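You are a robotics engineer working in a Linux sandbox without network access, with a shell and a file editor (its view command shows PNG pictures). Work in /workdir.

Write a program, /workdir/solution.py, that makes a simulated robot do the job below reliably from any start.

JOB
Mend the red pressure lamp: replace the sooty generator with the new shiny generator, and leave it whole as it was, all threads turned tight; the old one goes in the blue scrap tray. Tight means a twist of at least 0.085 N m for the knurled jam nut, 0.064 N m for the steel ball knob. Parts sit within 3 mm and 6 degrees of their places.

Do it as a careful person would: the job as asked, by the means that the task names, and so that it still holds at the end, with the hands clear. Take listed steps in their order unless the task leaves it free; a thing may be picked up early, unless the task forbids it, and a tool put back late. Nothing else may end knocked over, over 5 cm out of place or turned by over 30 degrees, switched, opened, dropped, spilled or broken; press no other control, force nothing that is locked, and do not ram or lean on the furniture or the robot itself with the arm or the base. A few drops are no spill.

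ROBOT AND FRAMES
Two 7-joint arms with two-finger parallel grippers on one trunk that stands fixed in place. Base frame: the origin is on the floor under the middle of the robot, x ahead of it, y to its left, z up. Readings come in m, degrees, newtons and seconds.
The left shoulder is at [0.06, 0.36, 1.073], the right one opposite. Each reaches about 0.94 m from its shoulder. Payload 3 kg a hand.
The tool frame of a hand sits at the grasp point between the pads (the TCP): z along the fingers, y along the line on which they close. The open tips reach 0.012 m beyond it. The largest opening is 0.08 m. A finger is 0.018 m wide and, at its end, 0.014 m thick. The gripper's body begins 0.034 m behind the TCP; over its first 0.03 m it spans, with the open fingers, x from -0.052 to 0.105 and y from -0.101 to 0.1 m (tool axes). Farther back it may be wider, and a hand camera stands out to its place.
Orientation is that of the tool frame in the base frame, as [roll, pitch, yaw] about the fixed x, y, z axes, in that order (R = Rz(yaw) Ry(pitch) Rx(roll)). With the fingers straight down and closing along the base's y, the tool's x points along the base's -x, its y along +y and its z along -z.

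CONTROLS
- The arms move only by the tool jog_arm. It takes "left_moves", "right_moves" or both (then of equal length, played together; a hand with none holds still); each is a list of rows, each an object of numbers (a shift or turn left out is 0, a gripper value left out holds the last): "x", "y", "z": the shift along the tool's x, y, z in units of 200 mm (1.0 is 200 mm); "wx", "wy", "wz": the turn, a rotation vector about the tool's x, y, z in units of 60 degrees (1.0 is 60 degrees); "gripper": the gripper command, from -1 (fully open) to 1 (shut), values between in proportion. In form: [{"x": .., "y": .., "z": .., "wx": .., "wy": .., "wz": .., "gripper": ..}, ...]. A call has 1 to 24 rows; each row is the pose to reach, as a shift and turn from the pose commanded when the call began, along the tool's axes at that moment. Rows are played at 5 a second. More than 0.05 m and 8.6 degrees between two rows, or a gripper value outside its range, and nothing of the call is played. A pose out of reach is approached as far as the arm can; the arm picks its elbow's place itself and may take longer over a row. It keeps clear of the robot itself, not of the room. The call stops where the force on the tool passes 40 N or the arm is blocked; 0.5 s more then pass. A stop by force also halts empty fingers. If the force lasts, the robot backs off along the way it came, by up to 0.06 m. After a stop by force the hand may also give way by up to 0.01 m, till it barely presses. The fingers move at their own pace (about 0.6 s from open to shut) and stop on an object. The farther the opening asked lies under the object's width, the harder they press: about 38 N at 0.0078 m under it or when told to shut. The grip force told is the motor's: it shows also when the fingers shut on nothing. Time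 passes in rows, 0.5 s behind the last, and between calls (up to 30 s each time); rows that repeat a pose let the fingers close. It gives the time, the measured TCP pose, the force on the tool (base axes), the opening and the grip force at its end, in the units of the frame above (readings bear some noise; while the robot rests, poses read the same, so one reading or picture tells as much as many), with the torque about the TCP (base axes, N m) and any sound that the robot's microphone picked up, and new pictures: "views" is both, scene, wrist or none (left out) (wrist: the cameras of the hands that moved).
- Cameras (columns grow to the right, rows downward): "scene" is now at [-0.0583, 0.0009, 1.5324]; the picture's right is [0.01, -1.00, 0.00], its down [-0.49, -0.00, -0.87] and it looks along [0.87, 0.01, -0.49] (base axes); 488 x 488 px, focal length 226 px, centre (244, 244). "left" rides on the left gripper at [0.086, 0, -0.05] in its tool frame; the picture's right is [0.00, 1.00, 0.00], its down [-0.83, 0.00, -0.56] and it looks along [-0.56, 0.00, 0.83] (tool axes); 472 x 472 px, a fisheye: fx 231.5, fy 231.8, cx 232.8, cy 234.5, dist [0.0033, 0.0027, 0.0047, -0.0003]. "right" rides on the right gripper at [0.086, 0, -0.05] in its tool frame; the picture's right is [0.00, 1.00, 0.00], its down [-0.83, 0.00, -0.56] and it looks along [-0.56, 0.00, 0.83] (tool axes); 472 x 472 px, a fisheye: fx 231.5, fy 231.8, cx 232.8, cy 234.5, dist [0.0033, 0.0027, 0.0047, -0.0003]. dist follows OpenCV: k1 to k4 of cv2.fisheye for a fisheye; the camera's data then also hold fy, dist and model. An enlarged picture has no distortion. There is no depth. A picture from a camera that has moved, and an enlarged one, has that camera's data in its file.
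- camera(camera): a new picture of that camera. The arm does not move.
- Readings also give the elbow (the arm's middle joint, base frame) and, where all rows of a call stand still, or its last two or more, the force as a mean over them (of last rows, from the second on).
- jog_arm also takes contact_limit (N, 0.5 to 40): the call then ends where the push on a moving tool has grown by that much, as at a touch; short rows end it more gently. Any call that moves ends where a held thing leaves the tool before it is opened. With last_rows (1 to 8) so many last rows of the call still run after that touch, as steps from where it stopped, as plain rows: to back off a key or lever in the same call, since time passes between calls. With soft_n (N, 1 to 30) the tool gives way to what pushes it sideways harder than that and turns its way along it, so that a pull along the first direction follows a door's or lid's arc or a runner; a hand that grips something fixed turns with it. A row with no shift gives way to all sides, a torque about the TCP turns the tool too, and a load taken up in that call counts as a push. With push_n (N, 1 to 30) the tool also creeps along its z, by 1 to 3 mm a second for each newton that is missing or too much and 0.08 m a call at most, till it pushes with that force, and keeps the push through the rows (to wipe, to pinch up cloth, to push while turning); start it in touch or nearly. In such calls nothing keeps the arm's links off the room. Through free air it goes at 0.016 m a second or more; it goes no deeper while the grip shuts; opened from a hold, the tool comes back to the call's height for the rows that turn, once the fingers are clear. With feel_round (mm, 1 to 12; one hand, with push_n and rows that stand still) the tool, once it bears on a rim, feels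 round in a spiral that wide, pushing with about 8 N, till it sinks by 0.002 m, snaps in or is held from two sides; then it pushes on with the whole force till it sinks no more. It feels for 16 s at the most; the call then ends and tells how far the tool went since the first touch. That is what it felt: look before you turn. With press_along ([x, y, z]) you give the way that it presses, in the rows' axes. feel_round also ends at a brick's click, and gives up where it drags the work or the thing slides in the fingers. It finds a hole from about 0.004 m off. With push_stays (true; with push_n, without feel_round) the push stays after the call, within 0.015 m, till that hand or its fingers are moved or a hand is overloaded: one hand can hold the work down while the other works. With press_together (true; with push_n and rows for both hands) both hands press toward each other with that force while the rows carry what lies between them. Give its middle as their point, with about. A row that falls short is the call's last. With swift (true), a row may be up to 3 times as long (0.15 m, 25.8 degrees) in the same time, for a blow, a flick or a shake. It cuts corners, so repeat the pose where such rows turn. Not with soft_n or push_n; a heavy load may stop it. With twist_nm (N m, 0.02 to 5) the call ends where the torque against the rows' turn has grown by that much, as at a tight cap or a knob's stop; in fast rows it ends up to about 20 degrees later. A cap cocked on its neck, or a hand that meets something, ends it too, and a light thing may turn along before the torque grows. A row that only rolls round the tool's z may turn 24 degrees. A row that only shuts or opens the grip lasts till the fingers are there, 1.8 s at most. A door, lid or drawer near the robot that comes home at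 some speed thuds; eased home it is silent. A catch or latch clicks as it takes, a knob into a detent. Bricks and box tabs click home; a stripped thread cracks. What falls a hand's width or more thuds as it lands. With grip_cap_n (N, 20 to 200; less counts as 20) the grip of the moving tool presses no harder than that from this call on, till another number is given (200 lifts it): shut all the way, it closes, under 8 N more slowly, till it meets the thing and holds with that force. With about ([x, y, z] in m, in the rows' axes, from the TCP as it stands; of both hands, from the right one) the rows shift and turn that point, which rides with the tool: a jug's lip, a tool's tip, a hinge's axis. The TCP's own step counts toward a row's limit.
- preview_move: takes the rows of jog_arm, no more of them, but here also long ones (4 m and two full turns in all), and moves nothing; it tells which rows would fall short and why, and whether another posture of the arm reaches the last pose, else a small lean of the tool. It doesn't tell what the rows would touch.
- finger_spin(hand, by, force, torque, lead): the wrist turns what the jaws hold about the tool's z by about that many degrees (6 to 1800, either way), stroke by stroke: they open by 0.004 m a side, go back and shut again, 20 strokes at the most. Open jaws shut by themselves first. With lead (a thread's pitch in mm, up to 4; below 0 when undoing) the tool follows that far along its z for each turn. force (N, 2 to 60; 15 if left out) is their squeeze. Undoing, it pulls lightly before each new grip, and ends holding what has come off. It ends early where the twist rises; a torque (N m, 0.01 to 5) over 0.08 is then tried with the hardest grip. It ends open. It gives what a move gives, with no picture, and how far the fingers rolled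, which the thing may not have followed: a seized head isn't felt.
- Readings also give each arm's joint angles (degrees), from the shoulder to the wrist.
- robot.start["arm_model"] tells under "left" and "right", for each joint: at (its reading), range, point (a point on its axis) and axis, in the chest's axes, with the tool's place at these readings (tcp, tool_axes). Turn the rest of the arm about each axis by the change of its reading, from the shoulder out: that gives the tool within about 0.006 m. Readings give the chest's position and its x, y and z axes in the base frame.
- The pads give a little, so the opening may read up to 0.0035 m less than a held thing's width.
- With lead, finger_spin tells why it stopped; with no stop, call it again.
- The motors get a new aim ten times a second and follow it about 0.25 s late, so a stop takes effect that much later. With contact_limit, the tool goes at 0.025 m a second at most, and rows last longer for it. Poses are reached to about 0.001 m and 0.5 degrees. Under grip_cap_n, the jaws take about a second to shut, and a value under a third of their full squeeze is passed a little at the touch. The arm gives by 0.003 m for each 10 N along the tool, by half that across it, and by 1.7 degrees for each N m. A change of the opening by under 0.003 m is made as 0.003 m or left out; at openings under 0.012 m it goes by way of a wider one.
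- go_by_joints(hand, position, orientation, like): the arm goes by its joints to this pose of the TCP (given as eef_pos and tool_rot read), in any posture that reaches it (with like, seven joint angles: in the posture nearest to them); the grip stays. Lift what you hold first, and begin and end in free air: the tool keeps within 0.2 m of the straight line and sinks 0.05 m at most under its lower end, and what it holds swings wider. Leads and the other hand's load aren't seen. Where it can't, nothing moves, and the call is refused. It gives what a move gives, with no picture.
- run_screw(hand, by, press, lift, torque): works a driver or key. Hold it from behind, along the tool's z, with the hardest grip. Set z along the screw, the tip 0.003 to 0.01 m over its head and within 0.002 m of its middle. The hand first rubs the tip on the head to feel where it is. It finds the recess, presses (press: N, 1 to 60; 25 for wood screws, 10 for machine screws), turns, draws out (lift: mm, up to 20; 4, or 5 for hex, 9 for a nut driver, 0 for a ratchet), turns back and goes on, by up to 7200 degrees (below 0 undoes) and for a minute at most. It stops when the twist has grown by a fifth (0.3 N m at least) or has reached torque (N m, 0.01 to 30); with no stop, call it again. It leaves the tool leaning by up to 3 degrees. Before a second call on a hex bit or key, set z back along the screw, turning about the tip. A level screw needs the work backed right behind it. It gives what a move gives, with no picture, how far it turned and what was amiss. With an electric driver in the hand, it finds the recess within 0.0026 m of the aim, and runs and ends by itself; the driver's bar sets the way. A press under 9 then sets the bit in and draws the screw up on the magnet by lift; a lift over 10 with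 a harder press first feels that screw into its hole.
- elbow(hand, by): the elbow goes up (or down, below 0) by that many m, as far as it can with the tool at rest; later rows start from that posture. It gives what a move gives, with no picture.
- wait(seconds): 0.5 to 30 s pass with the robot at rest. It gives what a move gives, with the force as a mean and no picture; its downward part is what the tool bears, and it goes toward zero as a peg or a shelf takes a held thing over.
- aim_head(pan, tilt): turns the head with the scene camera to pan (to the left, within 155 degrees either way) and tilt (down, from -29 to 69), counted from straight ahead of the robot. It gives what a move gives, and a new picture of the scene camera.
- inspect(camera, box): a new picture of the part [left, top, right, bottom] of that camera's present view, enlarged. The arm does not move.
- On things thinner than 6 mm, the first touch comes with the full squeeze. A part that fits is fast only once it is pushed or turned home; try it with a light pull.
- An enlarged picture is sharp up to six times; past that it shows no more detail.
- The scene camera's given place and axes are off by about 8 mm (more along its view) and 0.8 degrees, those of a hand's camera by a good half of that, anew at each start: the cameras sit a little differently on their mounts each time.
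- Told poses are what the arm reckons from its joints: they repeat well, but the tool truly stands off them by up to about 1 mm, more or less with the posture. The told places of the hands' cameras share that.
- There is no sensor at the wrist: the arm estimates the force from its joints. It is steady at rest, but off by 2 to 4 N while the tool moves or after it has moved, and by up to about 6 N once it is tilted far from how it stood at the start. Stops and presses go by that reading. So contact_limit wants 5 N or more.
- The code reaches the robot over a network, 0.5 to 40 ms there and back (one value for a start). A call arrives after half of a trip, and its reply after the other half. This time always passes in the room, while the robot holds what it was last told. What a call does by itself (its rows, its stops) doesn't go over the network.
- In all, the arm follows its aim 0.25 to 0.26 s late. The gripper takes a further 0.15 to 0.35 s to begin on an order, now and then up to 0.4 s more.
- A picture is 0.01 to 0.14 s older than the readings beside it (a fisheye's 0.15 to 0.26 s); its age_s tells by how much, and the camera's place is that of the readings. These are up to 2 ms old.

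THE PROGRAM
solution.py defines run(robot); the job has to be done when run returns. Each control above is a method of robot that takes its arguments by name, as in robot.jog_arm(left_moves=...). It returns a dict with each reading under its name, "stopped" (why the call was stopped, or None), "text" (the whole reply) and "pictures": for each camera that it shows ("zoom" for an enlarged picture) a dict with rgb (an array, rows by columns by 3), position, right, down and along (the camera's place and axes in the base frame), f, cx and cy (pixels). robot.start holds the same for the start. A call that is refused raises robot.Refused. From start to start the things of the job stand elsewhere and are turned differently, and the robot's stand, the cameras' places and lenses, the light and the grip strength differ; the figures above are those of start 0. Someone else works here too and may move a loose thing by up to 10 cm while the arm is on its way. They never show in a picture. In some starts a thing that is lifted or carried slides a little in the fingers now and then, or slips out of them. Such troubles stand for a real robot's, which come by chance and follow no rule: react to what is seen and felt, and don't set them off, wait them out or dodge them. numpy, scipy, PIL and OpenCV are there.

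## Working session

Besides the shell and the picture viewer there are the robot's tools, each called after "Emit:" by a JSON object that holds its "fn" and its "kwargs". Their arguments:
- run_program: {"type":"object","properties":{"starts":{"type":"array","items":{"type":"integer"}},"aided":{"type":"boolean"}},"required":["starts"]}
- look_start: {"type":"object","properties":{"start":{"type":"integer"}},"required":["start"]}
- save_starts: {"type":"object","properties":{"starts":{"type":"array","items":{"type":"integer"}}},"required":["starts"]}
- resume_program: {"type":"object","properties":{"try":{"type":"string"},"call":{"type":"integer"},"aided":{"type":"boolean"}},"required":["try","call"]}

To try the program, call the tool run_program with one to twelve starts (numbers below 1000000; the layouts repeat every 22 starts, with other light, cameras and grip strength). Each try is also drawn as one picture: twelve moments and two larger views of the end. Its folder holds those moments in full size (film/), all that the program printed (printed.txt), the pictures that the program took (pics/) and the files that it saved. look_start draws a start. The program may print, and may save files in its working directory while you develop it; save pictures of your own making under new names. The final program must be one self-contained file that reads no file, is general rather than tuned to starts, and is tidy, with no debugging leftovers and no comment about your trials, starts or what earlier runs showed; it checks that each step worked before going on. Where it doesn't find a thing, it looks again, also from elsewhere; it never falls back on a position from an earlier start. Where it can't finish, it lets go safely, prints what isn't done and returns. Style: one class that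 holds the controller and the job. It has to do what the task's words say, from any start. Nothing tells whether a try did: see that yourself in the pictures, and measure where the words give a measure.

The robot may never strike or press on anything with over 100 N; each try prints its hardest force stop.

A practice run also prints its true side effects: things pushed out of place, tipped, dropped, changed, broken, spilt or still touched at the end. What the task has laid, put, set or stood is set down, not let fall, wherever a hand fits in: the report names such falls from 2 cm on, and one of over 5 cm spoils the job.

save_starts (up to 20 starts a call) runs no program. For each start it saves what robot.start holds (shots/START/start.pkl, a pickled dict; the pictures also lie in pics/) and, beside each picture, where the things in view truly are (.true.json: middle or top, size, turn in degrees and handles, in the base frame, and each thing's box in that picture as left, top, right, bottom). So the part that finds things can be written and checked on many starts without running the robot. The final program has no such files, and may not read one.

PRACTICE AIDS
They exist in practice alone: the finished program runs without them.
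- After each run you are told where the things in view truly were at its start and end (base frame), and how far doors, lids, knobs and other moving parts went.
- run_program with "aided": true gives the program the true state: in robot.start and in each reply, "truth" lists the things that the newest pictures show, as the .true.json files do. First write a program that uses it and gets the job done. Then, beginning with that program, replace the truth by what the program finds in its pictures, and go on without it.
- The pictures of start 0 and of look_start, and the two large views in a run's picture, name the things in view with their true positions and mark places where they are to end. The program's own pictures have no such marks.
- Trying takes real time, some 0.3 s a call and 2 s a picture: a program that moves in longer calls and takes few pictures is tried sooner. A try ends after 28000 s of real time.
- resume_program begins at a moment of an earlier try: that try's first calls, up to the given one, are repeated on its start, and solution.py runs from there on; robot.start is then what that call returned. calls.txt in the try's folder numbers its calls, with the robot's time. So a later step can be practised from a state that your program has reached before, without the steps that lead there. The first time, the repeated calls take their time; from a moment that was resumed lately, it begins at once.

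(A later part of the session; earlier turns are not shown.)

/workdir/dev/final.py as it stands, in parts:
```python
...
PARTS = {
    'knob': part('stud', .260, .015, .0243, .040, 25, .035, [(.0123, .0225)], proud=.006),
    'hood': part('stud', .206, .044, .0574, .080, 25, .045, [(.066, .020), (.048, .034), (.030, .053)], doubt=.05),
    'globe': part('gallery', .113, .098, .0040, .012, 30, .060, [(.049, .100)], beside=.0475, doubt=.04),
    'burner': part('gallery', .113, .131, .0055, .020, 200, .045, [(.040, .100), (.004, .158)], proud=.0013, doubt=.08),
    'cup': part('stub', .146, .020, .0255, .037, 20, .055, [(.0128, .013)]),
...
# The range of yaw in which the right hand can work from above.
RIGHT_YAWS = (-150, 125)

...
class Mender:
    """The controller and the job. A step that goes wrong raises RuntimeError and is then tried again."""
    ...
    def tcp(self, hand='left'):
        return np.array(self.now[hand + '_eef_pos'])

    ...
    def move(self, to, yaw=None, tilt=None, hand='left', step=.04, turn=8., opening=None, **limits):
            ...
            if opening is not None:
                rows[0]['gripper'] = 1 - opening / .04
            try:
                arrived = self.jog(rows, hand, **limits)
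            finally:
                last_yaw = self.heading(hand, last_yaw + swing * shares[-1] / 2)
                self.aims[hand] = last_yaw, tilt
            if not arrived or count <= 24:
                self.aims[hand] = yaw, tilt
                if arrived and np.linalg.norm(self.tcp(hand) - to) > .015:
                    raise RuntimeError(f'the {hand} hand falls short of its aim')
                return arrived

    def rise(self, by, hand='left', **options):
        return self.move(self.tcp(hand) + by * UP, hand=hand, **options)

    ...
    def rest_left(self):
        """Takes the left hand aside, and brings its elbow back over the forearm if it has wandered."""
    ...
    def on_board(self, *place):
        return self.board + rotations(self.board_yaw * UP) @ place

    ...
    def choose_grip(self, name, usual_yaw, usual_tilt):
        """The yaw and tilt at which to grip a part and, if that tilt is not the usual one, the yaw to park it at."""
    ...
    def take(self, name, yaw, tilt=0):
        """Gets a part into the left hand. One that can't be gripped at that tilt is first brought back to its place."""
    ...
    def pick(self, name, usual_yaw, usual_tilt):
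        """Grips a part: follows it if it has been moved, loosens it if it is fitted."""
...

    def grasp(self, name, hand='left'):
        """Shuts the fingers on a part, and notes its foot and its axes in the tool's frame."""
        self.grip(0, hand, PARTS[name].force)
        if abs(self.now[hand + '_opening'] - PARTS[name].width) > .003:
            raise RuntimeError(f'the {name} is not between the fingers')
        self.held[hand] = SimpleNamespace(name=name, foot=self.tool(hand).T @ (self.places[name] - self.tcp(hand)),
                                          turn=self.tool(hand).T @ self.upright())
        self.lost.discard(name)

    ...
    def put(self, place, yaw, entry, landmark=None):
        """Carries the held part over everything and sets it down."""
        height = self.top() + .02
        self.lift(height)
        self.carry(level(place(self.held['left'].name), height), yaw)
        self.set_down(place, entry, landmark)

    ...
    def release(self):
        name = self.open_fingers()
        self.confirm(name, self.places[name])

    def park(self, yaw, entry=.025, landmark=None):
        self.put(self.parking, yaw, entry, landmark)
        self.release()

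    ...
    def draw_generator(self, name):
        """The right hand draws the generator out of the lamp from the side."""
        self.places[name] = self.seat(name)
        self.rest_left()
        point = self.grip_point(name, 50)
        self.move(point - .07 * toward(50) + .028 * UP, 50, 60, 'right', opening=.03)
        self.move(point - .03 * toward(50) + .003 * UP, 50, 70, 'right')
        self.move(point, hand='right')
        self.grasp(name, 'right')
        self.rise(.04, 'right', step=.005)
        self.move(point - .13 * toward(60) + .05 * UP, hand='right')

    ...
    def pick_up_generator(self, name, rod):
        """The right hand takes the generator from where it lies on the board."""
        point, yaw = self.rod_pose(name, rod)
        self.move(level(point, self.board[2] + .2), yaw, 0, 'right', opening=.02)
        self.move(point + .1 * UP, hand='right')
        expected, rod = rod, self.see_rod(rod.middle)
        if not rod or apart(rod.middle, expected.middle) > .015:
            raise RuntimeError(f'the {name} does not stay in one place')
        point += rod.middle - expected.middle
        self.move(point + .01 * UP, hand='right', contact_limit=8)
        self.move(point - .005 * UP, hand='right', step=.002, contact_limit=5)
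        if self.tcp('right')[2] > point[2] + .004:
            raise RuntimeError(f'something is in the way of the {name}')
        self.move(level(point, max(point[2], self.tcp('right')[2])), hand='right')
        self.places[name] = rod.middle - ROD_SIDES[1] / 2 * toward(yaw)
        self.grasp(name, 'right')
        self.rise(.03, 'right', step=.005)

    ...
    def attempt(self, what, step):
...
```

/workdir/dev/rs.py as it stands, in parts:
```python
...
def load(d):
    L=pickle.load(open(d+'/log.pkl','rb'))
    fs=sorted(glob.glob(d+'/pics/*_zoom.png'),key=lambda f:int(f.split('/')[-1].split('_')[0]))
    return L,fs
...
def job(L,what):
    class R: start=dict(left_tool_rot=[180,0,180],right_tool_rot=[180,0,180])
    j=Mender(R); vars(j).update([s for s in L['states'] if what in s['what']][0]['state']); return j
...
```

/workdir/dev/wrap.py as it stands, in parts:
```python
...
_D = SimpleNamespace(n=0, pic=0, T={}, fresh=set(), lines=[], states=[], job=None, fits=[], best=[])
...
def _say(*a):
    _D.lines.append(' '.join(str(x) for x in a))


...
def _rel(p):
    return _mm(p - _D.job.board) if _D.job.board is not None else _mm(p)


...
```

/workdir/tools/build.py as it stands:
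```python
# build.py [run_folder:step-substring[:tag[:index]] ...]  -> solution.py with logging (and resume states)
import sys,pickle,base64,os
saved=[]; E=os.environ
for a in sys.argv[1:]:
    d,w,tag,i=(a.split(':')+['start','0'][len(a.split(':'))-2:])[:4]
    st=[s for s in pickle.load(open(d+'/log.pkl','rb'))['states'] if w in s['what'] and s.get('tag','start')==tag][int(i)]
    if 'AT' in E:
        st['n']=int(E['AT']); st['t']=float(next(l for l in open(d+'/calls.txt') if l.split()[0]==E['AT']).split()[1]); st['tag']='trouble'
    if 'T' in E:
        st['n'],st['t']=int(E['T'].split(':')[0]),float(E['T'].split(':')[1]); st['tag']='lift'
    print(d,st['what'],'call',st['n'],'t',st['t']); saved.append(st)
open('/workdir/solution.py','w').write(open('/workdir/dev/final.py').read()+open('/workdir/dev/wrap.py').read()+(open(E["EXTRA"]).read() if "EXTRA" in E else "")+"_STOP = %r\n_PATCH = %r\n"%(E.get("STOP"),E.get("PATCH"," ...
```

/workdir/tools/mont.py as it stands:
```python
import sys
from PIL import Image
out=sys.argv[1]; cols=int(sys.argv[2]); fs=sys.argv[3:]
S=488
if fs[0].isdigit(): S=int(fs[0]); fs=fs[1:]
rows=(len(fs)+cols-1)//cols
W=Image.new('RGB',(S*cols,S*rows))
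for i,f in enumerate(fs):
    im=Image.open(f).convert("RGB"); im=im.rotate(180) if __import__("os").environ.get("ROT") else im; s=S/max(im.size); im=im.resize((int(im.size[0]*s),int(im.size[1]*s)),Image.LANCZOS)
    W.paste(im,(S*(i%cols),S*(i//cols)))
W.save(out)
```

```bash
cd /workdir; sed -n 285,300p runs/058_start54/calls.txt | tr '\n' ';'; echo; ls runs/058_start54/pics | grep png | sed -n 25,45p | tr '\n' ' '; for n in 312 318 322; do python3 -c "
import json;j=json.load(open('runs/058_start54/pics/${n}_zoom.json'));print($n,j['position'],j['along'])"; done; grep -n "scrap" -A22 runs/049_start32/log.txt | cut -c1-150 | head -40; grep -n "def scrap_generator" -A32 dev/final_v8.py
```

```text
285 637.0 s jog_arm;286 638.5 s jog_arm;287 640.2 s jog_arm;288 641.3 s jog_arm;289 642.9 s jog_arm;290 643.9 s wait;291 643.9 s inspect;292 645.3 s jog_arm;293 647.6 s jog_arm;294 648.4 s jog_arm;295 651.4 s jog_arm;296 653.1 s jog_arm;297 653.8 s jog_arm;298 656.4 s jog_arm;299 658.7 s jog_arm;300 660.8 s jog_arm;
105_zoom.png 114_zoom.png 118_zoom.png 119_zoom.png 127_zoom.png 132_zoom.png 150_zoom.png 156_zoom.png 157_zoom.png 164_zoom.png 170_zoom.png 173_zoom.png 181_zoom.png 185_zoom.png 193_zoom.png 199_zoom.png 298_zoom.png 306_zoom.png 310_zoom.png 317_zoom.png 339_zoom.png 289:===== scrap the sooty generator call 292 cpu 19
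290-293 638.3 jog_ l 4  [9.9, -25.0, 360.4] -110 F [1, 0, -1] op 31.0 0 q [28, 30, 6, 65, -46, 96, -77] 
291-294 640.6 jog_ l 9  [-139.7, 130.1, 358.2] -60 F [1, 0, 1] op 31.0 0 q [9, -10, -1, 112, 0, 77, -52] 
292-295 641.4 jog_ l 1  [-140.8, 130.0, 360.4] -60 F [1, 1, 0] op 31.0 0 q [9, -10, -1, 112, 0, 78, -52] 
293-296 644.4 jog_ r 12  [-72.3, -52.9, 198.8] 50 F [1, 1, 2] op 29.9 0 q [84, 34, -48, 103, 120, 23, -105] 
294-297 646.1 jog_ r 2  [-46.3, -24.8, 176.0] 50 F [1, 0, 3] op 29.9 0 q [81, 43, -49, 97, 143, 30, -120] 
295-298 646.8 jog_ r 1  [-27.4, -0.5, 171.9] 50 F [1, -1, 2] op 29.9 0 q [78, 48, -47, 89, 142, 28, -115] 
296-299 648.3 jog_ r 1 {'grip_cap_n': 30} [-27.7, -0.1, 171.7] 50 F [1, 0, 1] op 5.0 34 q [78, 48, -47, 89, 142, 28, -115] 
297-300 650.6 jog_ r 9  [-27.2, -0.5, 212.5] 50 F [0, 0, 2] op 5.0 34 q [78, 44, -48, 88, 135, 26, -111] 
298-301 652.0 jog_ r 4  [-92.5, -112.3, 221.1] 50 F [0, 1, 3] op 5.0 34 q [90, 23, -57, 117, 139, 31, -130] 
299-302 652.7 jog_ r 1  [-92.0, -112.8, 221.3] 50 F [0, 0, 2] op 5.0 33 q [90, 23, -57, 116, 139, 31, -130] 
300-303 655.2 jog_ r 9  [-59.8, -190.4, 239.1] 40 F [-1, 1, 1] op 5.0 34 q [77, 38, -65, 87, 35, 77, -30] 
301-   tray 305 pic 42 ([47.8, -208.9, 18.0], 90, np.float64(0.0), np.float64(0.004)) None
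302-306 658.7 jog_ r 9  [43.3, -192.2, 169.1] 105 F [0, -1, 1] op 5.0 34 q [52, 56, -47, 56, 26, 80, -88] 
303-307 660.0 jog_ r 3  [44.4, -194.0, 77.4] 105 F [0, 0, 1] op 5.0 34 q [53, 62, -46, 61, 29, 72, -89] 
304-   tray 309 pic 43 ([56.7, -210.0, 18.0], 90, np.float64(0.144), np.float64(0.001)) None
305-310 663.2 jog_ r 2 {'contact_limit': 8} [51.7, -194.2, 38.0] 105 F [-1, -1, 2] op 5.0 34 q [51, 66, -44, 58, 29, 70, -88] 
306-311 666.6 jog_ r 17 {'contact_limit': 5} [52.9, -194.8, 17.6] 105 F [1, 0, 2] op 5.0 34 q [51, 68, -44, 58, 32, 69, -88] STOP stopped in row 14 (r
307-312 667.3 jog_ r 1  [53.0, -194.6, 18.5] 105 F [0, 0, 2] op 5.0 34 q [51, 68, -44, 58, 31, 69, -88] 
308-313 668.5 jog_ r 1 {'grip_cap_n': 200} [52.9, -194.6, 18.7] 105 F [1, 0, 2] op 18.0 0 q [51, 68, -44, 58, 31, 68, -89] 
309-314 670.4 jog_ r 7  [52.4, -194.2, 149.3] 105 F [-1, 0, 1] op 18.0 0 q [50, 59, -45, 52, 26, 80, -88] 
310-   tray 316 pic 44 ([57.2, -209.7, 18.0], 90, np.float64(0.136), np.float64(0.001)) None
311-317 672.2 jog_ r 1  [52.5, -194.5, 164.0] 105 F [-1, 1, 0] op 18.0 0 q [49, 59, -45, 50, 25, 82, -88] 
1103:    def scrap_generator(self):
1104-        name = 'old generator'
1105-        if name not in self.lost or not self.lies_in_tray(name):
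1106-            if not self.held['right']:
1107-                self.draw_generator(name)
1108-            self.lay_in_tray(name)
1109-        del self.places[name]
1110-        self.rest_right()
1111-
1112-    def look_for_tray(self):
1113-        for place in ((-.06, -.19, .24), (0, -.25, .3), (-.03, -.12, .3)):
1114-            self.move(level(self.tcp('right'), max(self.tcp('right')[2], self.board[2] + .2)), hand='right')
1115-            self.move(self.on_board(*place), 40, 0, 'right')
1116-            tray = self.see_tray(level(self.tcp('right'), self.board[2]), .45)
1117-            if tray:
1118-                return tray
1119-        raise RuntimeError('the blue tray is nowhere to be seen')
1120-
1121-    def see_tray(self, point, size=.25):
1122-        return find_tray(self.look(point, size, 'right'), self.board[2] + TRAY_RIM)
1123-
1124-    def tray_pose(self, tray):
1125-        """TCP and yaw at which the right hand has most room to lay the generator along the tray's middle."""
1126-        yaws = [30 + wrap(2 * (tray.yaw - 30)) / 2 + turn for turn in (0, 15, -15, 30, -30, -180, -165, -195)]
1127-        poses = [(tray.middle + along * toward(yaw), yaw, 2e-5 * abs(yaw - yaws[0]) + .1 * abs(along - .016))
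1128-                 for yaw in yaws if yaw > -150 for along in (.016, .008, .024)]
1129-        return max(poses, key=lambda pose: self.room('right', pose[0], attitude(pose[1], -12), .02) - pose[2])[:2]
1130-
1131-    def lay_in_tray(self, name):
1132-        """Lays the generator from the right hand in the tray, and checks that it is seen there."""
1133-        tray = self.look_for_tray()
1134-        for _ in range(4):
1135-            point, yaw = self.tray_pose(tray)Traceback (most recent call last):
  File "<string>", line 2, in <module>
    import json;j=json.load(open('runs/058_start54/pics/312_zoom.json'));print(312,j['position'],j['along'])
                            ~~~~^^^^^^^^^^^^^^^^^^^^^^^^^^^^^^^^^^^^^^^
FileNotFoundError: [Errno 2] No such file or directory: 'runs/058_start54/pics/312_zoom.json'
Traceback (most recent call last):
  File "<string>", line 2, in <module>
    import json;j=json.load(open('runs/058_start54/pics/318_zoom.json'));print(318,j['position'],j['along'])
                            ~~~~^^^^^^^^^^^^^^^^^^^^^^^^^^^^^^^^^^^^^^^
FileNotFoundError: [Errno 2] No such file or directory: 'runs/058_start54/pics/318_zoom.json'
Traceback (most recent call last):
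  File "<string>", line 2, in <module>
    import json;j=json.load(open('runs/058_start54/pics/322_zoom.json'));print(322,j['position'],j['along'])
                            ~~~~^^^^^^^^^^^^^^^^^^^^^^^^^^^^^^^^^^^^^^^
FileNotFoundError: [Errno 2] No such file or directory: 'runs/058_start54/pics/322_zoom.json'
```

```bash
cd /workdir; cat >> dev/wrap.py <<'E'
_rod0 = Mender.see_rod


def _see_rod(self, *a):
    r = _rod0(self, *a)
    _say('   rod', _D.n, 'pic', _D.pic, r and (_rel(r.middle), round(r.yaw), round(r.misfit, 3)))
    return r


Mender.see_rod = _see_rod


E
T=303:665.8 STOP='fit the new' PATCH="job.lost.add('old generator'); job.aims={'left':(-60,0),'right':(40,0)}; job.recover()" python3 tools/build.py runs/049_start32:scrap; python3 -c "import solution"
```

```text
runs/049_start32 scrap the sooty generator call 303 t 665.8
```

Emit:
{"fn": "resume_program", "kwargs": {"try": "058_start54", "call": 303}}

```text
start 54: the program ran to its end; ended at 689 s after 22 calls; force stops 0; side effects: none; picture: runs/059_start54/film.png
truly, at the start (base frame, m): shiny generator middle [0.645, 0.025, 0.877], turned -90.0 degrees; preheater cup middle [0.678, 0.16, 0.984], turned -90.0 degrees; dusty glass globe middle [0.705, 0.16, 0.995], turned -90.0 degrees; red enamel hood middle [0.705, 0.16, 1.064], turned -90.0 degrees; knurled jam nut middle [0.678, 0.16, 0.963], turned -90.0 degrees; tarnished burner middle [0.692, 0.16, 1.024], turned -90.0 degrees; steel ball knob middle [0.705, 0.16, 1.103], turned -90.0 degrees; scrap top [0.76, -0.045, 0.836], turned -90.0 degrees; red lamp fount middle [0.704, 0.16, 0.896], turned -90.0 degrees; lantern mantle middle [1.001, 0.224, 1.089], turned -90.0 degrees; looped generator tube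 middle [0.98, 0.196, 1.069], turned -90.0 degrees; filler cap middle [0.913, 0.197, 0.968], turned -90.0 degrees
truly, at the end (base frame, m): shiny generator middle [0.645, 0.025, 0.877], turned -90.0 degrees; preheater cup middle [0.732, 0.166, 0.954], turned -57.0 degrees; dusty glass globe middle [0.76, 0.321, 0.882], turned -97.0 degrees; red enamel hood middle [0.659, 0.38, 0.858], turned -119.0 degrees; knurled jam nut middle [0.714, 0.132, 0.962], turned 63.0 degrees; tarnished burner middle [0.747, 0.32, 0.914], turned -89.0 degrees; steel ball knob middle [0.617, 0.265, 0.843], turned -179.0 degrees; sooty generator middle [0.641, -0.024, 0.836], turned -47.0 degrees; scrap top [0.76, -0.045, 0.836], turned -90.0 degrees; blue scrap tray middle [0.76, -0.045, 0.843], turned -90.0 degrees; red lamp fount middle [0.704, 0.163, 0.896], turned -82.0 degrees; repair board middle [0.705, 0.16, 0.833], turned -90.0 degrees; brass hand pump middle [0.88, -0.13, 0.83], turned 90.0 degrees; pump plunger middle [0.88, -0.2, 0.83], slid to 0.0 (shut 0.0, open 0.09); filler cap middle [0.913, 0.197, 0.968], turned -90.0 degrees; lighter trigger middle [0.924, -0.209, 0.829], slid to -0.0 (shut 0.0, open 0.009)
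truly, parts that move: fuel valve wheel turns from 0 (shut) to 180 (open) degrees: 0 at the start, 0 to 0 on the way, 0 at the end; lantern bail turns from 0 (shut) to 160 (open) degrees: -0 at the start, -0 to -0 on the way, -0 at the end; pump plunger slides from 0 (shut) to 90 (open) mm: 0 at the start, 0 to 0 on the way, 0 at the end; lighter trigger slides from 0 (shut) to 9 (open) mm: -0 at the start, -0 to -0 on the way, -0 at the end
   (call 318)
Trying to scrap the sooty generator: the right hand falls short of its aim
Trying to scrap the sooty generator: the right hand falls short of its aim
Trying to scrap the sooty generator: the right hand falls short of its aim
Trying to scrap the sooty generator: the right hand falls short of its aim
Not done: scrap the sooty generator, fit the new generator, tighten the jam nut, fit the cup, fit the burner, fit the globe, fit the hood, tighten the knob
calls 325 t 689.5
```

```bash
cd /workdir; cut -c1-260 runs/059_start54/log.txt
```

```text
304 666.7 jog_ r 1  [-60.7, -190.8, 254.9] 40 F [0, -1, -2] op 0.0 0 q [74, 34, -59, 86, 30, 77, -27] 
305 667.9 jog_ r 3  [-61.0, -190.5, 354.6] 40 F [1, 0, -2] op 0.0 0 q [70, 34, -60, 70, 28, 91, -25] 
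306 668.6 jog_ r 1  [-60.9, -190.6, 354.6] 40 F [1, 0, -3] op 0.0 0 q [70, 33, -60, 70, 28, 91, -25] 
307 671.0 jog_ r 8  [-206.4, -459.8, 317.9] 40 F [1, -2, 0] op 0.0 0 q [61, -54, -51, 146, -37, 48, -6] 
===== scrap the sooty generator call 307 cpu 2
308 671.8 jog_ l 1  [-140.3, 131.0, 360.0] -60 F [0, -2, 0] op 31.3 0 q [8, -9, -1, 111, 0, 78, -52] 
309 672.5 jog_ r 1  [-205.9, -459.9, 317.9] 40 F [0, -1, 0] op 0.0 0 q [61, -54, -51, 146, -37, 49, -6] 
310 674.9 jog_ r 8  [-58.6, -190.5, 239.7] 40 F [2, 0, -2] op 0.0 0 q [73, 35, -57, 86, 29, 75, -27] 
   tray 312 pic 1 ([57.8, -207.1, 18.0], 90, np.float64(0.0), np.float64(0.008)) None
313 676.8 jog_ r 1  [-58.9, -190.3, 240.6] 40 F [0, -1, -1] op 0.0 0 q [73, 34, -57, 86, 30, 75, -28] 
314 677.5 jog_ r 1  [-59.4, -189.4, 240.1] 40 F [0, 0, -1] op 0.0 0 q [73, 34, -57, 87, 29, 75, -27] 
   rod 316 pic 2 ([-65.6, -187.7, 3.0], 40, np.float64(0.005))
317 683.7 jog_ r 23  [-73.2, -193.9, 202.8] -126 F [1, -2, -2] op 20.2 0 q [84, 87, -108, 90, 87, 108, 119] 
   !! 317 right hand out of reach, approached as far as the arm can: row 22 (row 22: joint 7 at its end (1 is at the shoulder); short by 0.001 m and 6.0 degrees)
318 684.4 jog_ r 3  [-73.3, -195.0, 201.8] -126 F [2, -1, -2] op 20.2 0 q [82, 90, -111, 90, 90, 111, 119] 
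   !! 318 right hand out of reach, approached as far as the arm can: row 1 (row 1: joint 7 at its end (1 is at the shoulder); short by 0.029 m and 4.0 degrees)
TROUBLE RuntimeError('the right hand falls short of its aim')
319 685.2 jog_ r 2  [-73.3, -195.0, 201.9] -126 F [1, -1, -2] op 20.2 0 q [82, 90, -111, 90, 90, 111, 119] 
   !! 319 right hand out of reach, approached as far as the arm can: row 1 (row 1: joint 7 at its end (1 is at the shoulder); short by 0.008 m and 7.0 degrees)
320 685.9 jog_ r 3  [-73.2, -195.0, 203.1] -126 F [2, -1, -2] op 20.2 0 q [82, 91, -112, 90, 91, 112, 119] 
   !! 320 right hand out of reach, approached as far as the arm can: row 1 (row 1: joint 7 at its end (1 is at the shoulder); short by 0.032 m and 4.0 degrees)
321 686.6 jog_ r 2  [-73.2, -195.1, 203.0] -126 F [2, -1, -2] op 20.2 0 q [82, 91, -112, 90, 91, 112, 119] 
   !! 321 right hand out of reach, approached as far as the arm can: row 1 (row 1: joint 7 at its end (1 is at the shoulder); short by 0.008 m and 7.0 degrees)
322 687.3 jog_ r 2  [-73.2, -195.1, 203.0] -126 F [2, -1, -2] op 20.2 0 q [82, 91, -112, 90, 91, 112, 119] 
   !! 322 right hand out of reach, approached as far as the arm can: row 1 (row 1: joint 7 at its end (1 is at the shoulder); short by 0.008 m and 7.0 degrees)
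323 688.0 jog_ r 3  [-73.2, -195.1, 203.0] -126 F [2, -1, -2] op 20.2 0 q [82, 91, -112, 90, 91, 112, 119] 
   !! 323 right hand out of reach, approached as far as the arm can: row 1 (row 1: joint 7 at its end (1 is at the shoulder); short by 0.033 m and 5.0 degrees)
324 688.8 jog_ r 2  [-73.2, -195.1, 203.0] -126 F [2, -1, -2] op 20.2 0 q [82, 91, -112, 90, 91, 112, 119] 
   !! 324 right hand out of reach, approached as far as the arm can: row 1 (row 1: joint 7 at its end (1 is at the shoulder); short by 0.008 m and 7.0 degrees)
325 689.5 jog_ r 3  [-73.2, -195.1, 203.0] -126 F [2, -1, -2] op 20.2 0 q [82, 91, -112, 90, 91, 112, 119] 
   !! 325 right hand out of reach, approached as far as the arm can: row 1 (row 1: joint 7 at its end (1 is at the shoulder); short by 0.033 m and 5.0 degrees)
```

```bash
cd /workdir; python3 - <<'E'
p='dev/final.py'; s=open(p).read()
s=s.replace("RIGHT_YAWS = (-150, 125)","RIGHT_YAWS = (-105, 125)")
s=s.replace('''                self.aims[hand] = yaw, tilt
                if arrived and np.linalg.norm(self.tcp(hand) - to) > .015:
                    raise RuntimeError(f'the {hand} hand falls short of its aim')
                return arrived''','''                if arrived and np.linalg.norm(self.tcp(hand) - to) > .015:
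                    raise RuntimeError(f'the {hand} hand falls short of its aim')
                self.aims[hand] = yaw, tilt
                return arrived''')
open(p,'w').write(s)
E
T=303:665.8 STOP='fit the new' PATCH="job.lost.add('old generator'); job.aims={'left':(-60,0),'right':(40,0)}; job.recover()" python3 tools/build.py runs/049_start32:scrap; python3 -c "import solution"
```

```text
runs/049_start32 scrap the sooty generator call 303 t 665.8
```

Emit:
{"fn": "resume_program", "kwargs": {"try": "058_start54", "call": 303}}

```text
start 54: the program ran to its end; ended at 776 s after 93 calls; force stops 0; side effects: none; picture: runs/060_start54/film.png
truly, at the start (base frame, m): shiny generator middle [0.645, 0.025, 0.877], turned -90.0 degrees; preheater cup middle [0.678, 0.16, 0.984], turned -90.0 degrees; dusty glass globe middle [0.705, 0.16, 0.995], turned -90.0 degrees; red enamel hood middle [0.705, 0.16, 1.064], turned -90.0 degrees; knurled jam nut middle [0.678, 0.16, 0.963], turned -90.0 degrees; tarnished burner middle [0.692, 0.16, 1.024], turned -90.0 degrees; steel ball knob middle [0.705, 0.16, 1.103], turned -90.0 degrees; scrap top [0.76, -0.045, 0.836], turned -90.0 degrees; red lamp fount middle [0.704, 0.16, 0.896], turned -90.0 degrees; lantern mantle middle [1.001, 0.224, 1.089], turned -90.0 degrees; looped generator tube middle [0.98, 0.196, 1.069], turned -90.0 degrees; filler cap middle [0.913, 0.197, 0.968], turned -90.0 degrees
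truly, at the end (base frame, m): shiny generator middle [0.645, 0.025, 0.877], turned -90.0 degrees; preheater cup middle [0.732, 0.166, 0.954], turned -57.0 degrees; dusty glass globe middle [0.76, 0.321, 0.882], turned -97.0 degrees; red enamel hood middle [0.659, 0.38, 0.858], turned -119.0 degrees; knurled jam nut middle [0.714, 0.132, 0.962], turned 63.0 degrees; tarnished burner middle [0.747, 0.32, 0.914], turned -89.0 degrees; steel ball knob middle [0.617, 0.265, 0.843], turned -179.0 degrees; sooty generator middle [0.643, -0.025, 0.836], turned -44.0 degrees; scrap top [0.76, -0.045, 0.836], turned -90.0 degrees; red lamp fount middle [0.704, 0.163, 0.896], turned -82.0 degrees; repair board middle [0.705, 0.16, 0.833], turned -90.0 degrees; filler cap middle [0.913, 0.197, 0.968], turned -90.0 degrees; looped generator tube middle [0.98, 0.196, 1.069], turned -90.0 degrees
truly, parts that move: pump plunger slides from 0 (shut) to 90 (open) mm: 0 at the start, 0 to 0 on the way, 0 at the end; lighter trigger slides from 0 (shut) to 9 (open) mm: -0 at the start, -0 to -0 on the way, -0 at the end
   (call 324)
Trying to scrap the sooty generator: the old generator is not between the fingers
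   (call 346)
Trying to scrap the sooty generator: the old generator is not between the fingers
   (call 368)
Trying to scrap the sooty generator: the old generator is not between the fingers
   (call 390)
Trying to scrap the sooty generator: the old generator is not between the fingers
Not done: scrap the sooty generator, fit the new generator, tighten the jam nut, fit the cup, fit the burner, fit the globe, fit the hood, tighten the knob
calls 396 t 775.7
```

```bash
cd /workdir; cut -c1-200 runs/060_start54/log.txt | sed -n 8,45p; ls runs/060_start54/pics | head; python3 tools/mont.py /tmp/m.png 3 450 $(ls runs/060_start54/pics/*_zoom.png | sed -n '2,3p;6p')
```

```text
310 675.5 jog_ r 8  [-59.5, -192.1, 239.2] 40 F [1, 1, -1] op 0.0 0 q [73, 34, -58, 87, 29, 75, -27] 
   tray 312 pic 1 ([57.7, -206.9, 18.0], 91, np.float64(0.0), np.float64(0.008)) None
313 678.1 jog_ r 1  [-58.3, -191.7, 238.4] 40 F [0, 1, -2] op 0.0 0 q [73, 34, -57, 87, 30, 75, -27] 
314 678.8 jog_ r 1  [-60.4, -189.3, 239.7] 40 F [1, 0, -2] op 0.0 0 q [73, 34, -57, 87, 29, 75, -27] 
   rod 316 pic 2 ([-65.4, -188.0, 3.0], 41, np.float64(0.005))
317 680.8 jog_ r 2  [-90.4, -210.1, 200.9] 41 F [1, 0, -1] op 20.2 0 q [80, 30, -60, 101, 28, 66, -29] 
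318 681.9 jog_ r 3  [-90.9, -210.3, 112.6] 41 F [2, 0, -2] op 20.2 0 q [77, 36, -55, 104, 35, 58, -33] 
   rod 320 pic 3 ([-61.9, -183.2, 3.0], 40, np.float64(0.003))
321 687.1 jog_ r 3 {'contact_limit': 8} [-87.4, -204.1, 22.5] 41 F [2, 0, -2] op 20.2 0 q [72, 45, -47, 104, 42, 50, -36] 
322 689.2 jog_ r 8 {'contact_limit': 5} [-86.3, -204.9, 12.1] 41 F [1, 0, -1] op 20.2 0 q [71, 46, -46, 104, 42, 50, -37] STOP stopped in row 8 (right hand): the force on the tool changed by as much a
323 690.0 jog_ r 1  [-87.2, -205.0, 12.9] 41 F [1, 0, -2] op 20.2 0 q [71, 45, -46, 104, 42, 50, -37] 
324 691.3 jog_ r 1 {'grip_cap_n': 30} [-87.4, -204.6, 12.9] 41 F [0, 0, -2] op 9.0 30 q [71, 45, -46, 104, 42, 50, -37] 
TROUBLE RuntimeError('the old generator is not between the fingers')
325 692.4 jog_ r 1 {'grip_cap_n': 200} [-87.4, -204.7, 12.9] 41 F [0, 0, -2] op 20.2 0 q [71, 45, -46, 104, 42, 50, -37] 
326 693.1 jog_ r 1  [-87.2, -204.6, 27.6] 41 F [3, -1, -2] op 20.2 0 q [71, 44, -47, 104, 41, 50, -36] 
327 694.2 jog_ r 3  [-87.2, -204.8, 128.3] 41 F [1, -1, -3] op 20.2 0 q [77, 35, -55, 103, 33, 59, -32] 
328 695.2 jog_ r 2  [-86.8, -204.4, 180.0] 41 F [1, 0, -2] op 20.2 0 q [78, 31, -57, 100, 29, 64, -29] 
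329 697.5 jog_ r 8  [-205.9, -459.4, 318.1] 40 F [2, 1, 1] op 20.2 0 q [60, -53, -50, 146, -35, 48, -7] 
330 698.2 jog_ l 1  [-140.4, 128.5, 360.2] -60 F [2, -1, -1] op 31.3 0 q [9, -10, 0, 112, 0, 78, -52] 
331 699.0 jog_ r 1  [-205.1, -460.2, 318.3] 40 F [0, -1, 0] op 20.2 0 q [60, -53, -50, 146, -35, 48, -8] 
332 702.0 jog_ r 8  [-59.8, -190.9, 239.1] 40 F [1, -1, -3] op 20.2 0 q [74, 35, -58, 87, 30, 75, -28] 
   tray 334 pic 4 ([57.9, -206.8, 18.0], 91, np.float64(0.0), np.float64(0.008)) None
335 704.5 jog_ r 1  [-59.9, -190.1, 239.3] 40 F [1, -1, -3] op 20.2 0 q [74, 34, -58, 87, 30, 75, -27] 
336 705.3 jog_ r 1  [-59.7, -190.4, 239.7] 40 F [1, -1, -2] op 20.2 0 q [73, 35, -58, 87, 30, 75, -28] 
   rod 338 pic 5 ([-64.6, -187.5, 3.0], 42, np.float64(0.004))
339 707.3 jog_ r 2  [-88.9, -209.7, 199.8] 42 F [1, -1, -4] op 20.2 0 q [80, 31, -60, 100, 29, 67, -31] 
340 708.4 jog_ r 3  [-88.4, -210.5, 113.0] 42 F [0, 0, -3] op 20.2 0 q [77, 37, -55, 104, 35, 58, -35] 
   rod 342 pic 6 ([-61.5, -182.8, 3.0], 42, np.float64(0.003))
343 713.6 jog_ r 3 {'contact_limit': 8} [-85.5, -204.9, 23.0] 42 F [0, 0, -2] op 20.2 0 q [72, 45, -47, 104, 42, 51, -38] 
344 715.8 jog_ r 8 {'contact_limit': 5} [-86.4, -204.9, 12.2] 42 F [2, -1, -2] op 20.2 1 q [71, 46, -46, 104, 43, 50, -38] STOP stopped in row 8 (right hand): the force on the tool changed by as much 
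345 716.5 jog_ r 1  [-85.6, -204.7, 12.1] 42 F [-1, 0, -2] op 20.2 0 q [71, 46, -46, 104, 43, 50, -38] 
346 717.9 jog_ r 1 {'grip_cap_n': 30} [-85.5, -204.9, 13.2] 42 F [0, -1, -3] op 9.0 27 q [71, 46, -46, 104, 42, 50, -38] 
TROUBLE RuntimeError('the old generator is not between the fingers')
347 718.8 jog_ r 1 {'grip_cap_n': 200} [-85.5, -204.9, 13.2] 42 F [0, -1, -3] op 20.2 0 q [71, 46, -46, 104, 42, 50, -38] 
348 719.5 jog_ r 1  [-85.3, -205.8, 27.6] 42 F [0, -1, -2] op 20.2 0 q [71, 44, -47, 104, 41, 51, -38] 
349 720.6 jog_ r 3  [-85.6, -205.4, 127.6] 42 F [0, -1, -3] op 20.2 0 q [76, 36, -54, 103, 33, 59, -34] 
350 721.5 jog_ r 2  [-85.3, -205.9, 179.8] 42 F [2, -1, -3] op 20.2 0 q [78, 32, -58, 100, 30, 65, -32] 
351 724.0 jog_ r 8  [-205.2, -459.9, 319.0] 40 F [2, 0, -2] op 20.2 0 q [59, -52, -49, 147, -33, 46, -9] 
341_zoom.json
341_zoom.png
345_zoom.json
345_zoom.png
349_zoom.json
349_zoom.png
364_zoom.json
364_zoom.png
368_zoom.json
368_zoom.png
```

View /tmp/m.png

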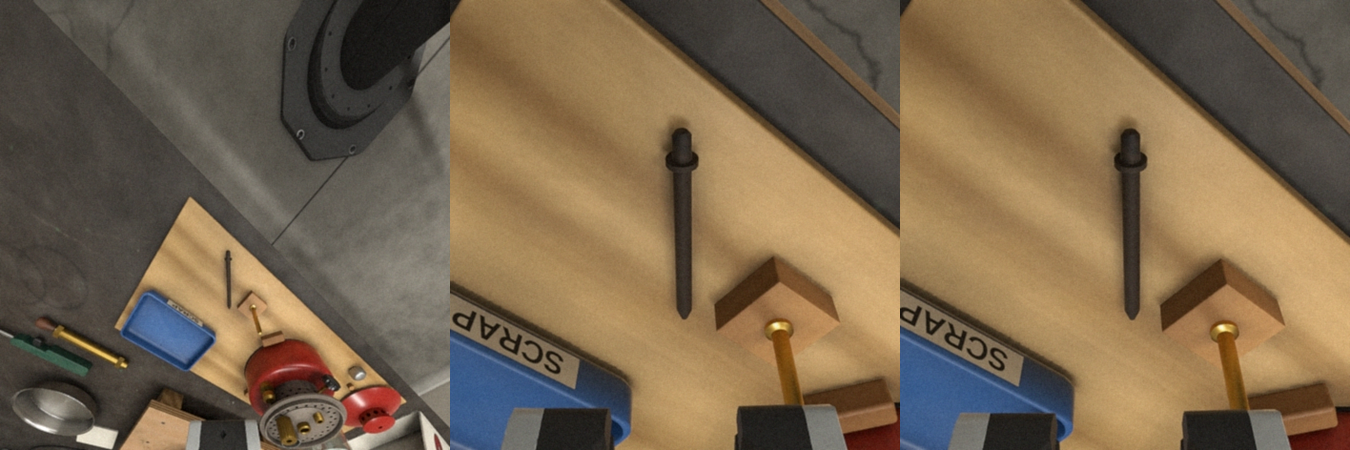

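```bash
cd /workdir; python3 - <<'E'
p='dev/final.py'; s=open(p).read()
s=s.replace("def grasp(self, name, hand='left'):","def grasp(self, name, hand='left', slack=.003):")
s=s.replace("- PARTS[name].width) > .003:\n            raise RuntimeError(f'the {name} is not between","- PARTS[name].width) > slack:\n            raise RuntimeError(f'the {name} is not between")
s=s.replace("""        self.grasp(name, 'right')
        self.rise(.03, 'right', step=.005)""","""        self.grasp(name, 'right', .0047)
        self.rise(.03, 'right', step=.005)""")
s=s.replace('''"""The right hand takes the generator from where it lies on the board."""''','''"""The right hand takes the generator from where it lies on the board, by its tube or its wider collar."""''')
open(p,'w').write(s)
E
T=303:665.8 STOP='fit the new' PATCH="job.lost.add('old generator'); job.aims={'left':(-60,0),'right':(40,0)}; job.recover()" python3 tools/build.py runs/049_start32:scrap; python3 -c "import solution"
```

```text
runs/049_start32 scrap the sooty generator call 303 t 665.8
```

Emit:
{"fn": "resume_program", "kwargs": {"try": "058_start54", "call": 303}}

```text
start 54: the program ran to its end; ended at 716 s after 41 calls; force stops 0; side effects: none; picture: runs/061_start54/film.png
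truly, at the start (base frame, m): shiny generator middle [0.645, 0.025, 0.877], turned -90.0 degrees; preheater cup middle [0.678, 0.16, 0.984], turned -90.0 degrees; dusty glass globe middle [0.705, 0.16, 0.995], turned -90.0 degrees; red enamel hood middle [0.705, 0.16, 1.064], turned -90.0 degrees; knurled jam nut middle [0.678, 0.16, 0.963], turned -90.0 degrees; tarnished burner middle [0.692, 0.16, 1.024], turned -90.0 degrees; steel ball knob middle [0.705, 0.16, 1.103], turned -90.0 degrees; scrap top [0.76, -0.045, 0.836], turned -90.0 degrees; red lamp fount middle [0.704, 0.16, 0.896], turned -90.0 degrees; lantern mantle middle [1.001, 0.224, 1.089], turned -90.0 degrees; looped generator tube middle [0.98, 0.196, 1.069], turned -90.0 degrees; filler cap middle [0.913, 0.197, 0.968], turned -90.0 degrees
truly, at the end (base frame, m): shiny generator middle [0.645, 0.025, 0.877], turned -90.0 degrees; preheater cup middle [0.732, 0.166, 0.954], turned -57.0 degrees; dusty glass globe middle [0.76, 0.321, 0.882], turned -97.0 degrees; red enamel hood middle [0.659, 0.38, 0.858], turned -119.0 degrees; knurled jam nut middle [0.714, 0.132, 0.962], turned 63.0 degrees; tarnished burner middle [0.747, 0.32, 0.914], turned -89.0 degrees; steel ball knob middle [0.617, 0.265, 0.843], turned -179.0 degrees; sooty generator middle [0.764, -0.04, 0.84], turned -27.0 degrees; scrap top [0.76, -0.045, 0.836], turned -90.0 degrees; red lamp fount middle [0.704, 0.163, 0.896], turned -82.0 degrees; repair board middle [0.705, 0.16, 0.833], turned -90.0 degrees; filler cap middle [0.913, 0.197, 0.968], turned -90.0 degrees; looped generator tube middle [0.98, 0.196, 1.069], turned -90.0 degrees
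truly, parts that move: pump plunger slides from 0 (shut) to 90 (open) mm: 0 at the start, 0 to 0 on the way, 0 at the end; lighter trigger slides from 0 (shut) to 9 (open) mm: -0 at the start, -0 to -0 on the way, -0 at the end
calls 344 t 716.1
```

```bash
cd /workdir; cut -c1-170 runs/061_start54/log.txt | sed -n 17,45p; python3 tools/mont.py /tmp/m.png 4 400 $(ls runs/061_start54/pics/*_zoom.png | sed -n '3,6p'); grep -n "remove_knob\|tighten the knob" runs/049_start41/log.txt | head; ls runs/049_start41 runs/041_start19; grep -n "=====" runs/049_start41/log.txt | head -3
```

```text
322 687.7 jog_ r 8 {'contact_limit': 5} [-87.3, -203.8, 11.9] 40 F [1, 0, 0] op 20.2 0 q [71, 45, -46, 104, 43, 49, -36] STOP stopped in row 8 (right hand): the force on 
323 688.4 jog_ r 1  [-88.2, -204.0, 13.3] 39 F [2, 0, -1] op 20.2 0 q [71, 45, -46, 104, 42, 50, -35] 
324 689.7 jog_ r 1 {'grip_cap_n': 30} [-88.2, -204.0, 13.3] 40 F [2, 1, -1] op 9.0 30 q [71, 45, -46, 104, 42, 50, -36] 
325 691.6 jog_ r 7  [-87.8, -203.7, 43.2] 40 F [1, 0, -3] op 9.0 30 q [72, 42, -48, 104, 40, 52, -34] 
326 693.0 jog_ r 4  [-88.1, -204.6, 200.8] 40 F [3, 0, -2] op 9.0 30 q [80, 30, -59, 100, 28, 66, -28] 
327 694.6 jog_ r 2  [-59.6, -190.1, 238.8] 40 F [3, 0, -4] op 9.0 30 q [72, 34, -56, 87, 29, 75, -27] 
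   tray 329 pic 4 ([58.3, -207.2, 18.0], 90, np.float64(0.0), np.float64(0.008)) None
330 697.4 jog_ r 4  [44.8, -233.0, 169.3] 60 F [2, 0, -2] op 9.0 30 q [43, 60, -44, 45, 28, 93, -46] 
331 698.5 jog_ r 3  [43.7, -231.6, 77.9] 60 F [2, -1, -1] op 9.0 30 q [46, 64, -44, 54, 31, 84, -48] 
   tray 333 pic 5 ([59.2, -201.2, 18.0], 91, np.float64(0.001), np.float64(0.009)) None
334 701.7 jog_ r 1 {'contact_limit': 8} [44.9, -225.0, 37.1] 60 F [2, -2, -2] op 9.0 30 q [45, 67, -42, 53, 31, 80, -47] 
335 704.9 jog_ r 16 {'contact_limit': 5} [46.0, -225.4, 17.7] 60 F [1, -1, -1] op 9.0 30 q [45, 68, -41, 53, 31, 79, -47] STOP stopped in row 13 (right hand): the force o
336 705.6 jog_ r 1  [44.9, -225.5, 18.9] 60 F [1, 1, -4] op 9.0 30 q [46, 68, -42, 54, 31, 78, -46] 
337 706.7 jog_ r 1 {'grip_cap_n': 200} [44.9, -225.5, 18.9] 60 F [1, 0, -4] op 18.0 0 q [46, 68, -42, 54, 31, 78, -46] 
338 708.8 jog_ r 7  [45.0, -225.7, 149.4] 60 F [1, 0, -1] op 18.0 0 q [42, 61, -41, 44, 27, 92, -45] 
   tray 340 pic 6 ([57.4, -202.8, 18.0], 91, np.float64(0.274), np.float64(0.006)) None
341 710.6 jog_ r 1  [45.1, -226.4, 164.4] 60 F [2, -2, -1] op 18.0 0 q [41, 61, -41, 42, 27, 94, -45] 
342 711.8 jog_ r 3  [55.8, -207.7, 262.4] 59 F [1, 0, -3] op 18.0 0 q [42, 54, -41, 40, 25, 91, -42] 
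343 712.7 jog_ r 2  [55.7, -207.9, 261.8] 60 F [2, 0, -2] op 18.0 0 q [42, 54, -41, 41, 25, 91, -43] 
344 716.1 jog_ r 10  [-205.3, -459.8, 316.8] 40 F [1, 1, 0] op 18.0 0 q [53, -48, -45, 147, -26, 44, -14] 
697:===== tighten the knob call 711 cpu 59
runs/041_start19:
calls.txt
film
film.png
log.pkl
log.txt
pics
printed.txt
solution.py

runs/049_start41:
calls.txt
film
film.png
log.pkl
log.txt
pics
printed.txt
solution.py
1:===== find the lamp call 0 cpu 0
23:===== take off the knob call 31 cpu 10
51:===== take off the hood call 58 cpu 11
```

View /tmp/m.png

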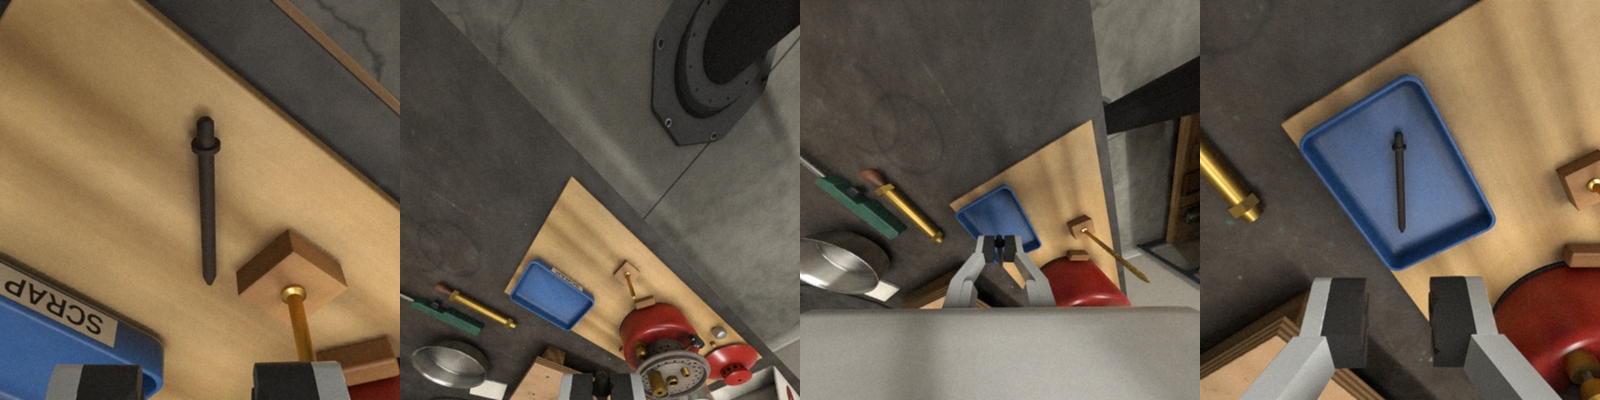

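```bash
cd /workdir; cat > dev/hookA.py <<'E'
def _test(self):
    self.take('knob', 0); self.park(self.board_yaw - 75)
    stray, home = self.on_board(-.081, .042, 0), self.places['knob']
    self.places['knob'] = stray
    yaw, tilt, py = self.choose_grip('knob', self.board_yaw - 75, 0)
    _say('CHOICE', yaw, tilt, py)
    self.places['knob'] = home
    self.pick('knob', py, tilt)
    self.put(lambda n: stray, yaw, .025); self.release()
    self.rest_left()
    self.places['knob'] = home
    _say('NOW THE TEST')
    Mender.attempt(self, 'tighten the knob', self.fit_knob)
    raise SystemError
Mender.remove_knob = _test
E
cat > /tmp/a.py <<'E'
import sys; sys.path.insert(0,'/workdir/dev')
from rs import *
L=pickle.load(open('/workdir/runs/049_start41/log.pkl','rb'))
j=job(L,'take off the hood'); print(j.board,j.board_yaw)
j.places['knob']=j.on_board(-.081,.042,0); print(j.choose_grip('knob',-75,0))
j=job(L,'tighten the knob'); j.places['knob']=j.on_board(-.081,.042,0); print(j.choose_grip('knob',-75,0))
E
python3 /tmp/a.py; EXTRA=dev/hookA.py python3 tools/build.py "runs/049_start41:take off the knob"; python3 -c "import solution"
```

```text
[0.75538379 0.11091317 0.83201255] 0.013290146640506805
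runs/049_start41 take off the knob call 31 t 40.5
Traceback (most recent call last):
  File "/tmp/a.py", line 5, in <module>
    j.places['knob']=j.on_board(-.081,.042,0); print(j.choose_grip('knob',-75,0))
                                                     ~~~~~~~~~~~~~^^^^^^^^^^^^^^
  File "/workdir/dev/final.py", line 774, in choose_grip
    raise RuntimeError(f'the hand has no room round the {name}')
RuntimeError: the hand has no room round the knob
```

Emit:
{"fn": "resume_program", "kwargs": {"try": "049_start41", "call": 31}}

```text
start 41: the program ran to its end; ended at 271 s after 30 calls; force stops 0; side effects: none; picture: runs/062_start41/film.png
truly, at the start (base frame, m): shiny generator middle [0.695, -0.025, 0.877], turned -90.0 degrees; preheater cup middle [0.728, 0.11, 0.984], turned -90.0 degrees; dusty glass globe middle [0.755, 0.11, 0.995], turned -90.0 degrees; red enamel hood middle [0.755, 0.11, 1.064], turned -90.0 degrees; knurled jam nut middle [0.728, 0.11, 0.963], turned -90.0 degrees; tarnished burner middle [0.742, 0.11, 1.024], turned -90.0 degrees; steel ball knob middle [0.755, 0.11, 1.103], turned -90.0 degrees; scrap top [0.81, -0.095, 0.836], turned -90.0 degrees
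truly, at the end (base frame, m): shiny generator middle [0.695, -0.025, 0.877], turned -90.0 degrees; preheater cup middle [0.728, 0.11, 0.984], turned -90.0 degrees; dusty glass globe middle [0.755, 0.11, 0.995], turned -90.0 degrees; red enamel hood middle [0.755, 0.11, 1.064], turned -90.0 degrees; knurled jam nut middle [0.728, 0.11, 0.963], turned -90.0 degrees; tarnished burner middle [0.742, 0.11, 1.024], turned -90.0 degrees; steel ball knob middle [0.668, 0.214, 0.843], turned -166.0 degrees; scrap top [0.81, -0.095, 0.836], turned -90.0 degrees; red lamp fount middle [0.754, 0.11, 0.896], turned -90.0 degrees; repair board middle [0.755, 0.11, 0.833], turned -90.0 degrees; filler cap middle [0.963, 0.147, 0.968], turned -90.0 degrees; looped generator tube middle [1.03, 0.146, 1.069], turned -90.0 degrees
truly, parts that move: fuel valve wheel turns from 0 (shut) to 180 (open) degrees: 0 at the start, 0 to 0 on the way, 0 at the end; lantern bail turns from 0 (shut) to 160 (open) degrees: -0 at the start, -0 to -0 on the way, -0 at the end
   (call 58)
Trying to take off the knob: the hand has no room round the knob
   (call 58)
Trying to take off the knob: the hand has no room round the knob
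   (call 58)
Trying to take off the knob: the hand has no room round the knob
   (call 58)
Trying to take off the knob: the hand has no room round the knob
Not done: take off the knob, take off the hood, see how the lamp is turned, take off the globe, pull the burner, take off the cup, unscrew the jam nut, scrap the sooty generator, fit the new generator, tighten the jam nut, fit the cup, fit the burner, fit the globe, fit the hood, tighten the knob
calls 61 t 271.1
```

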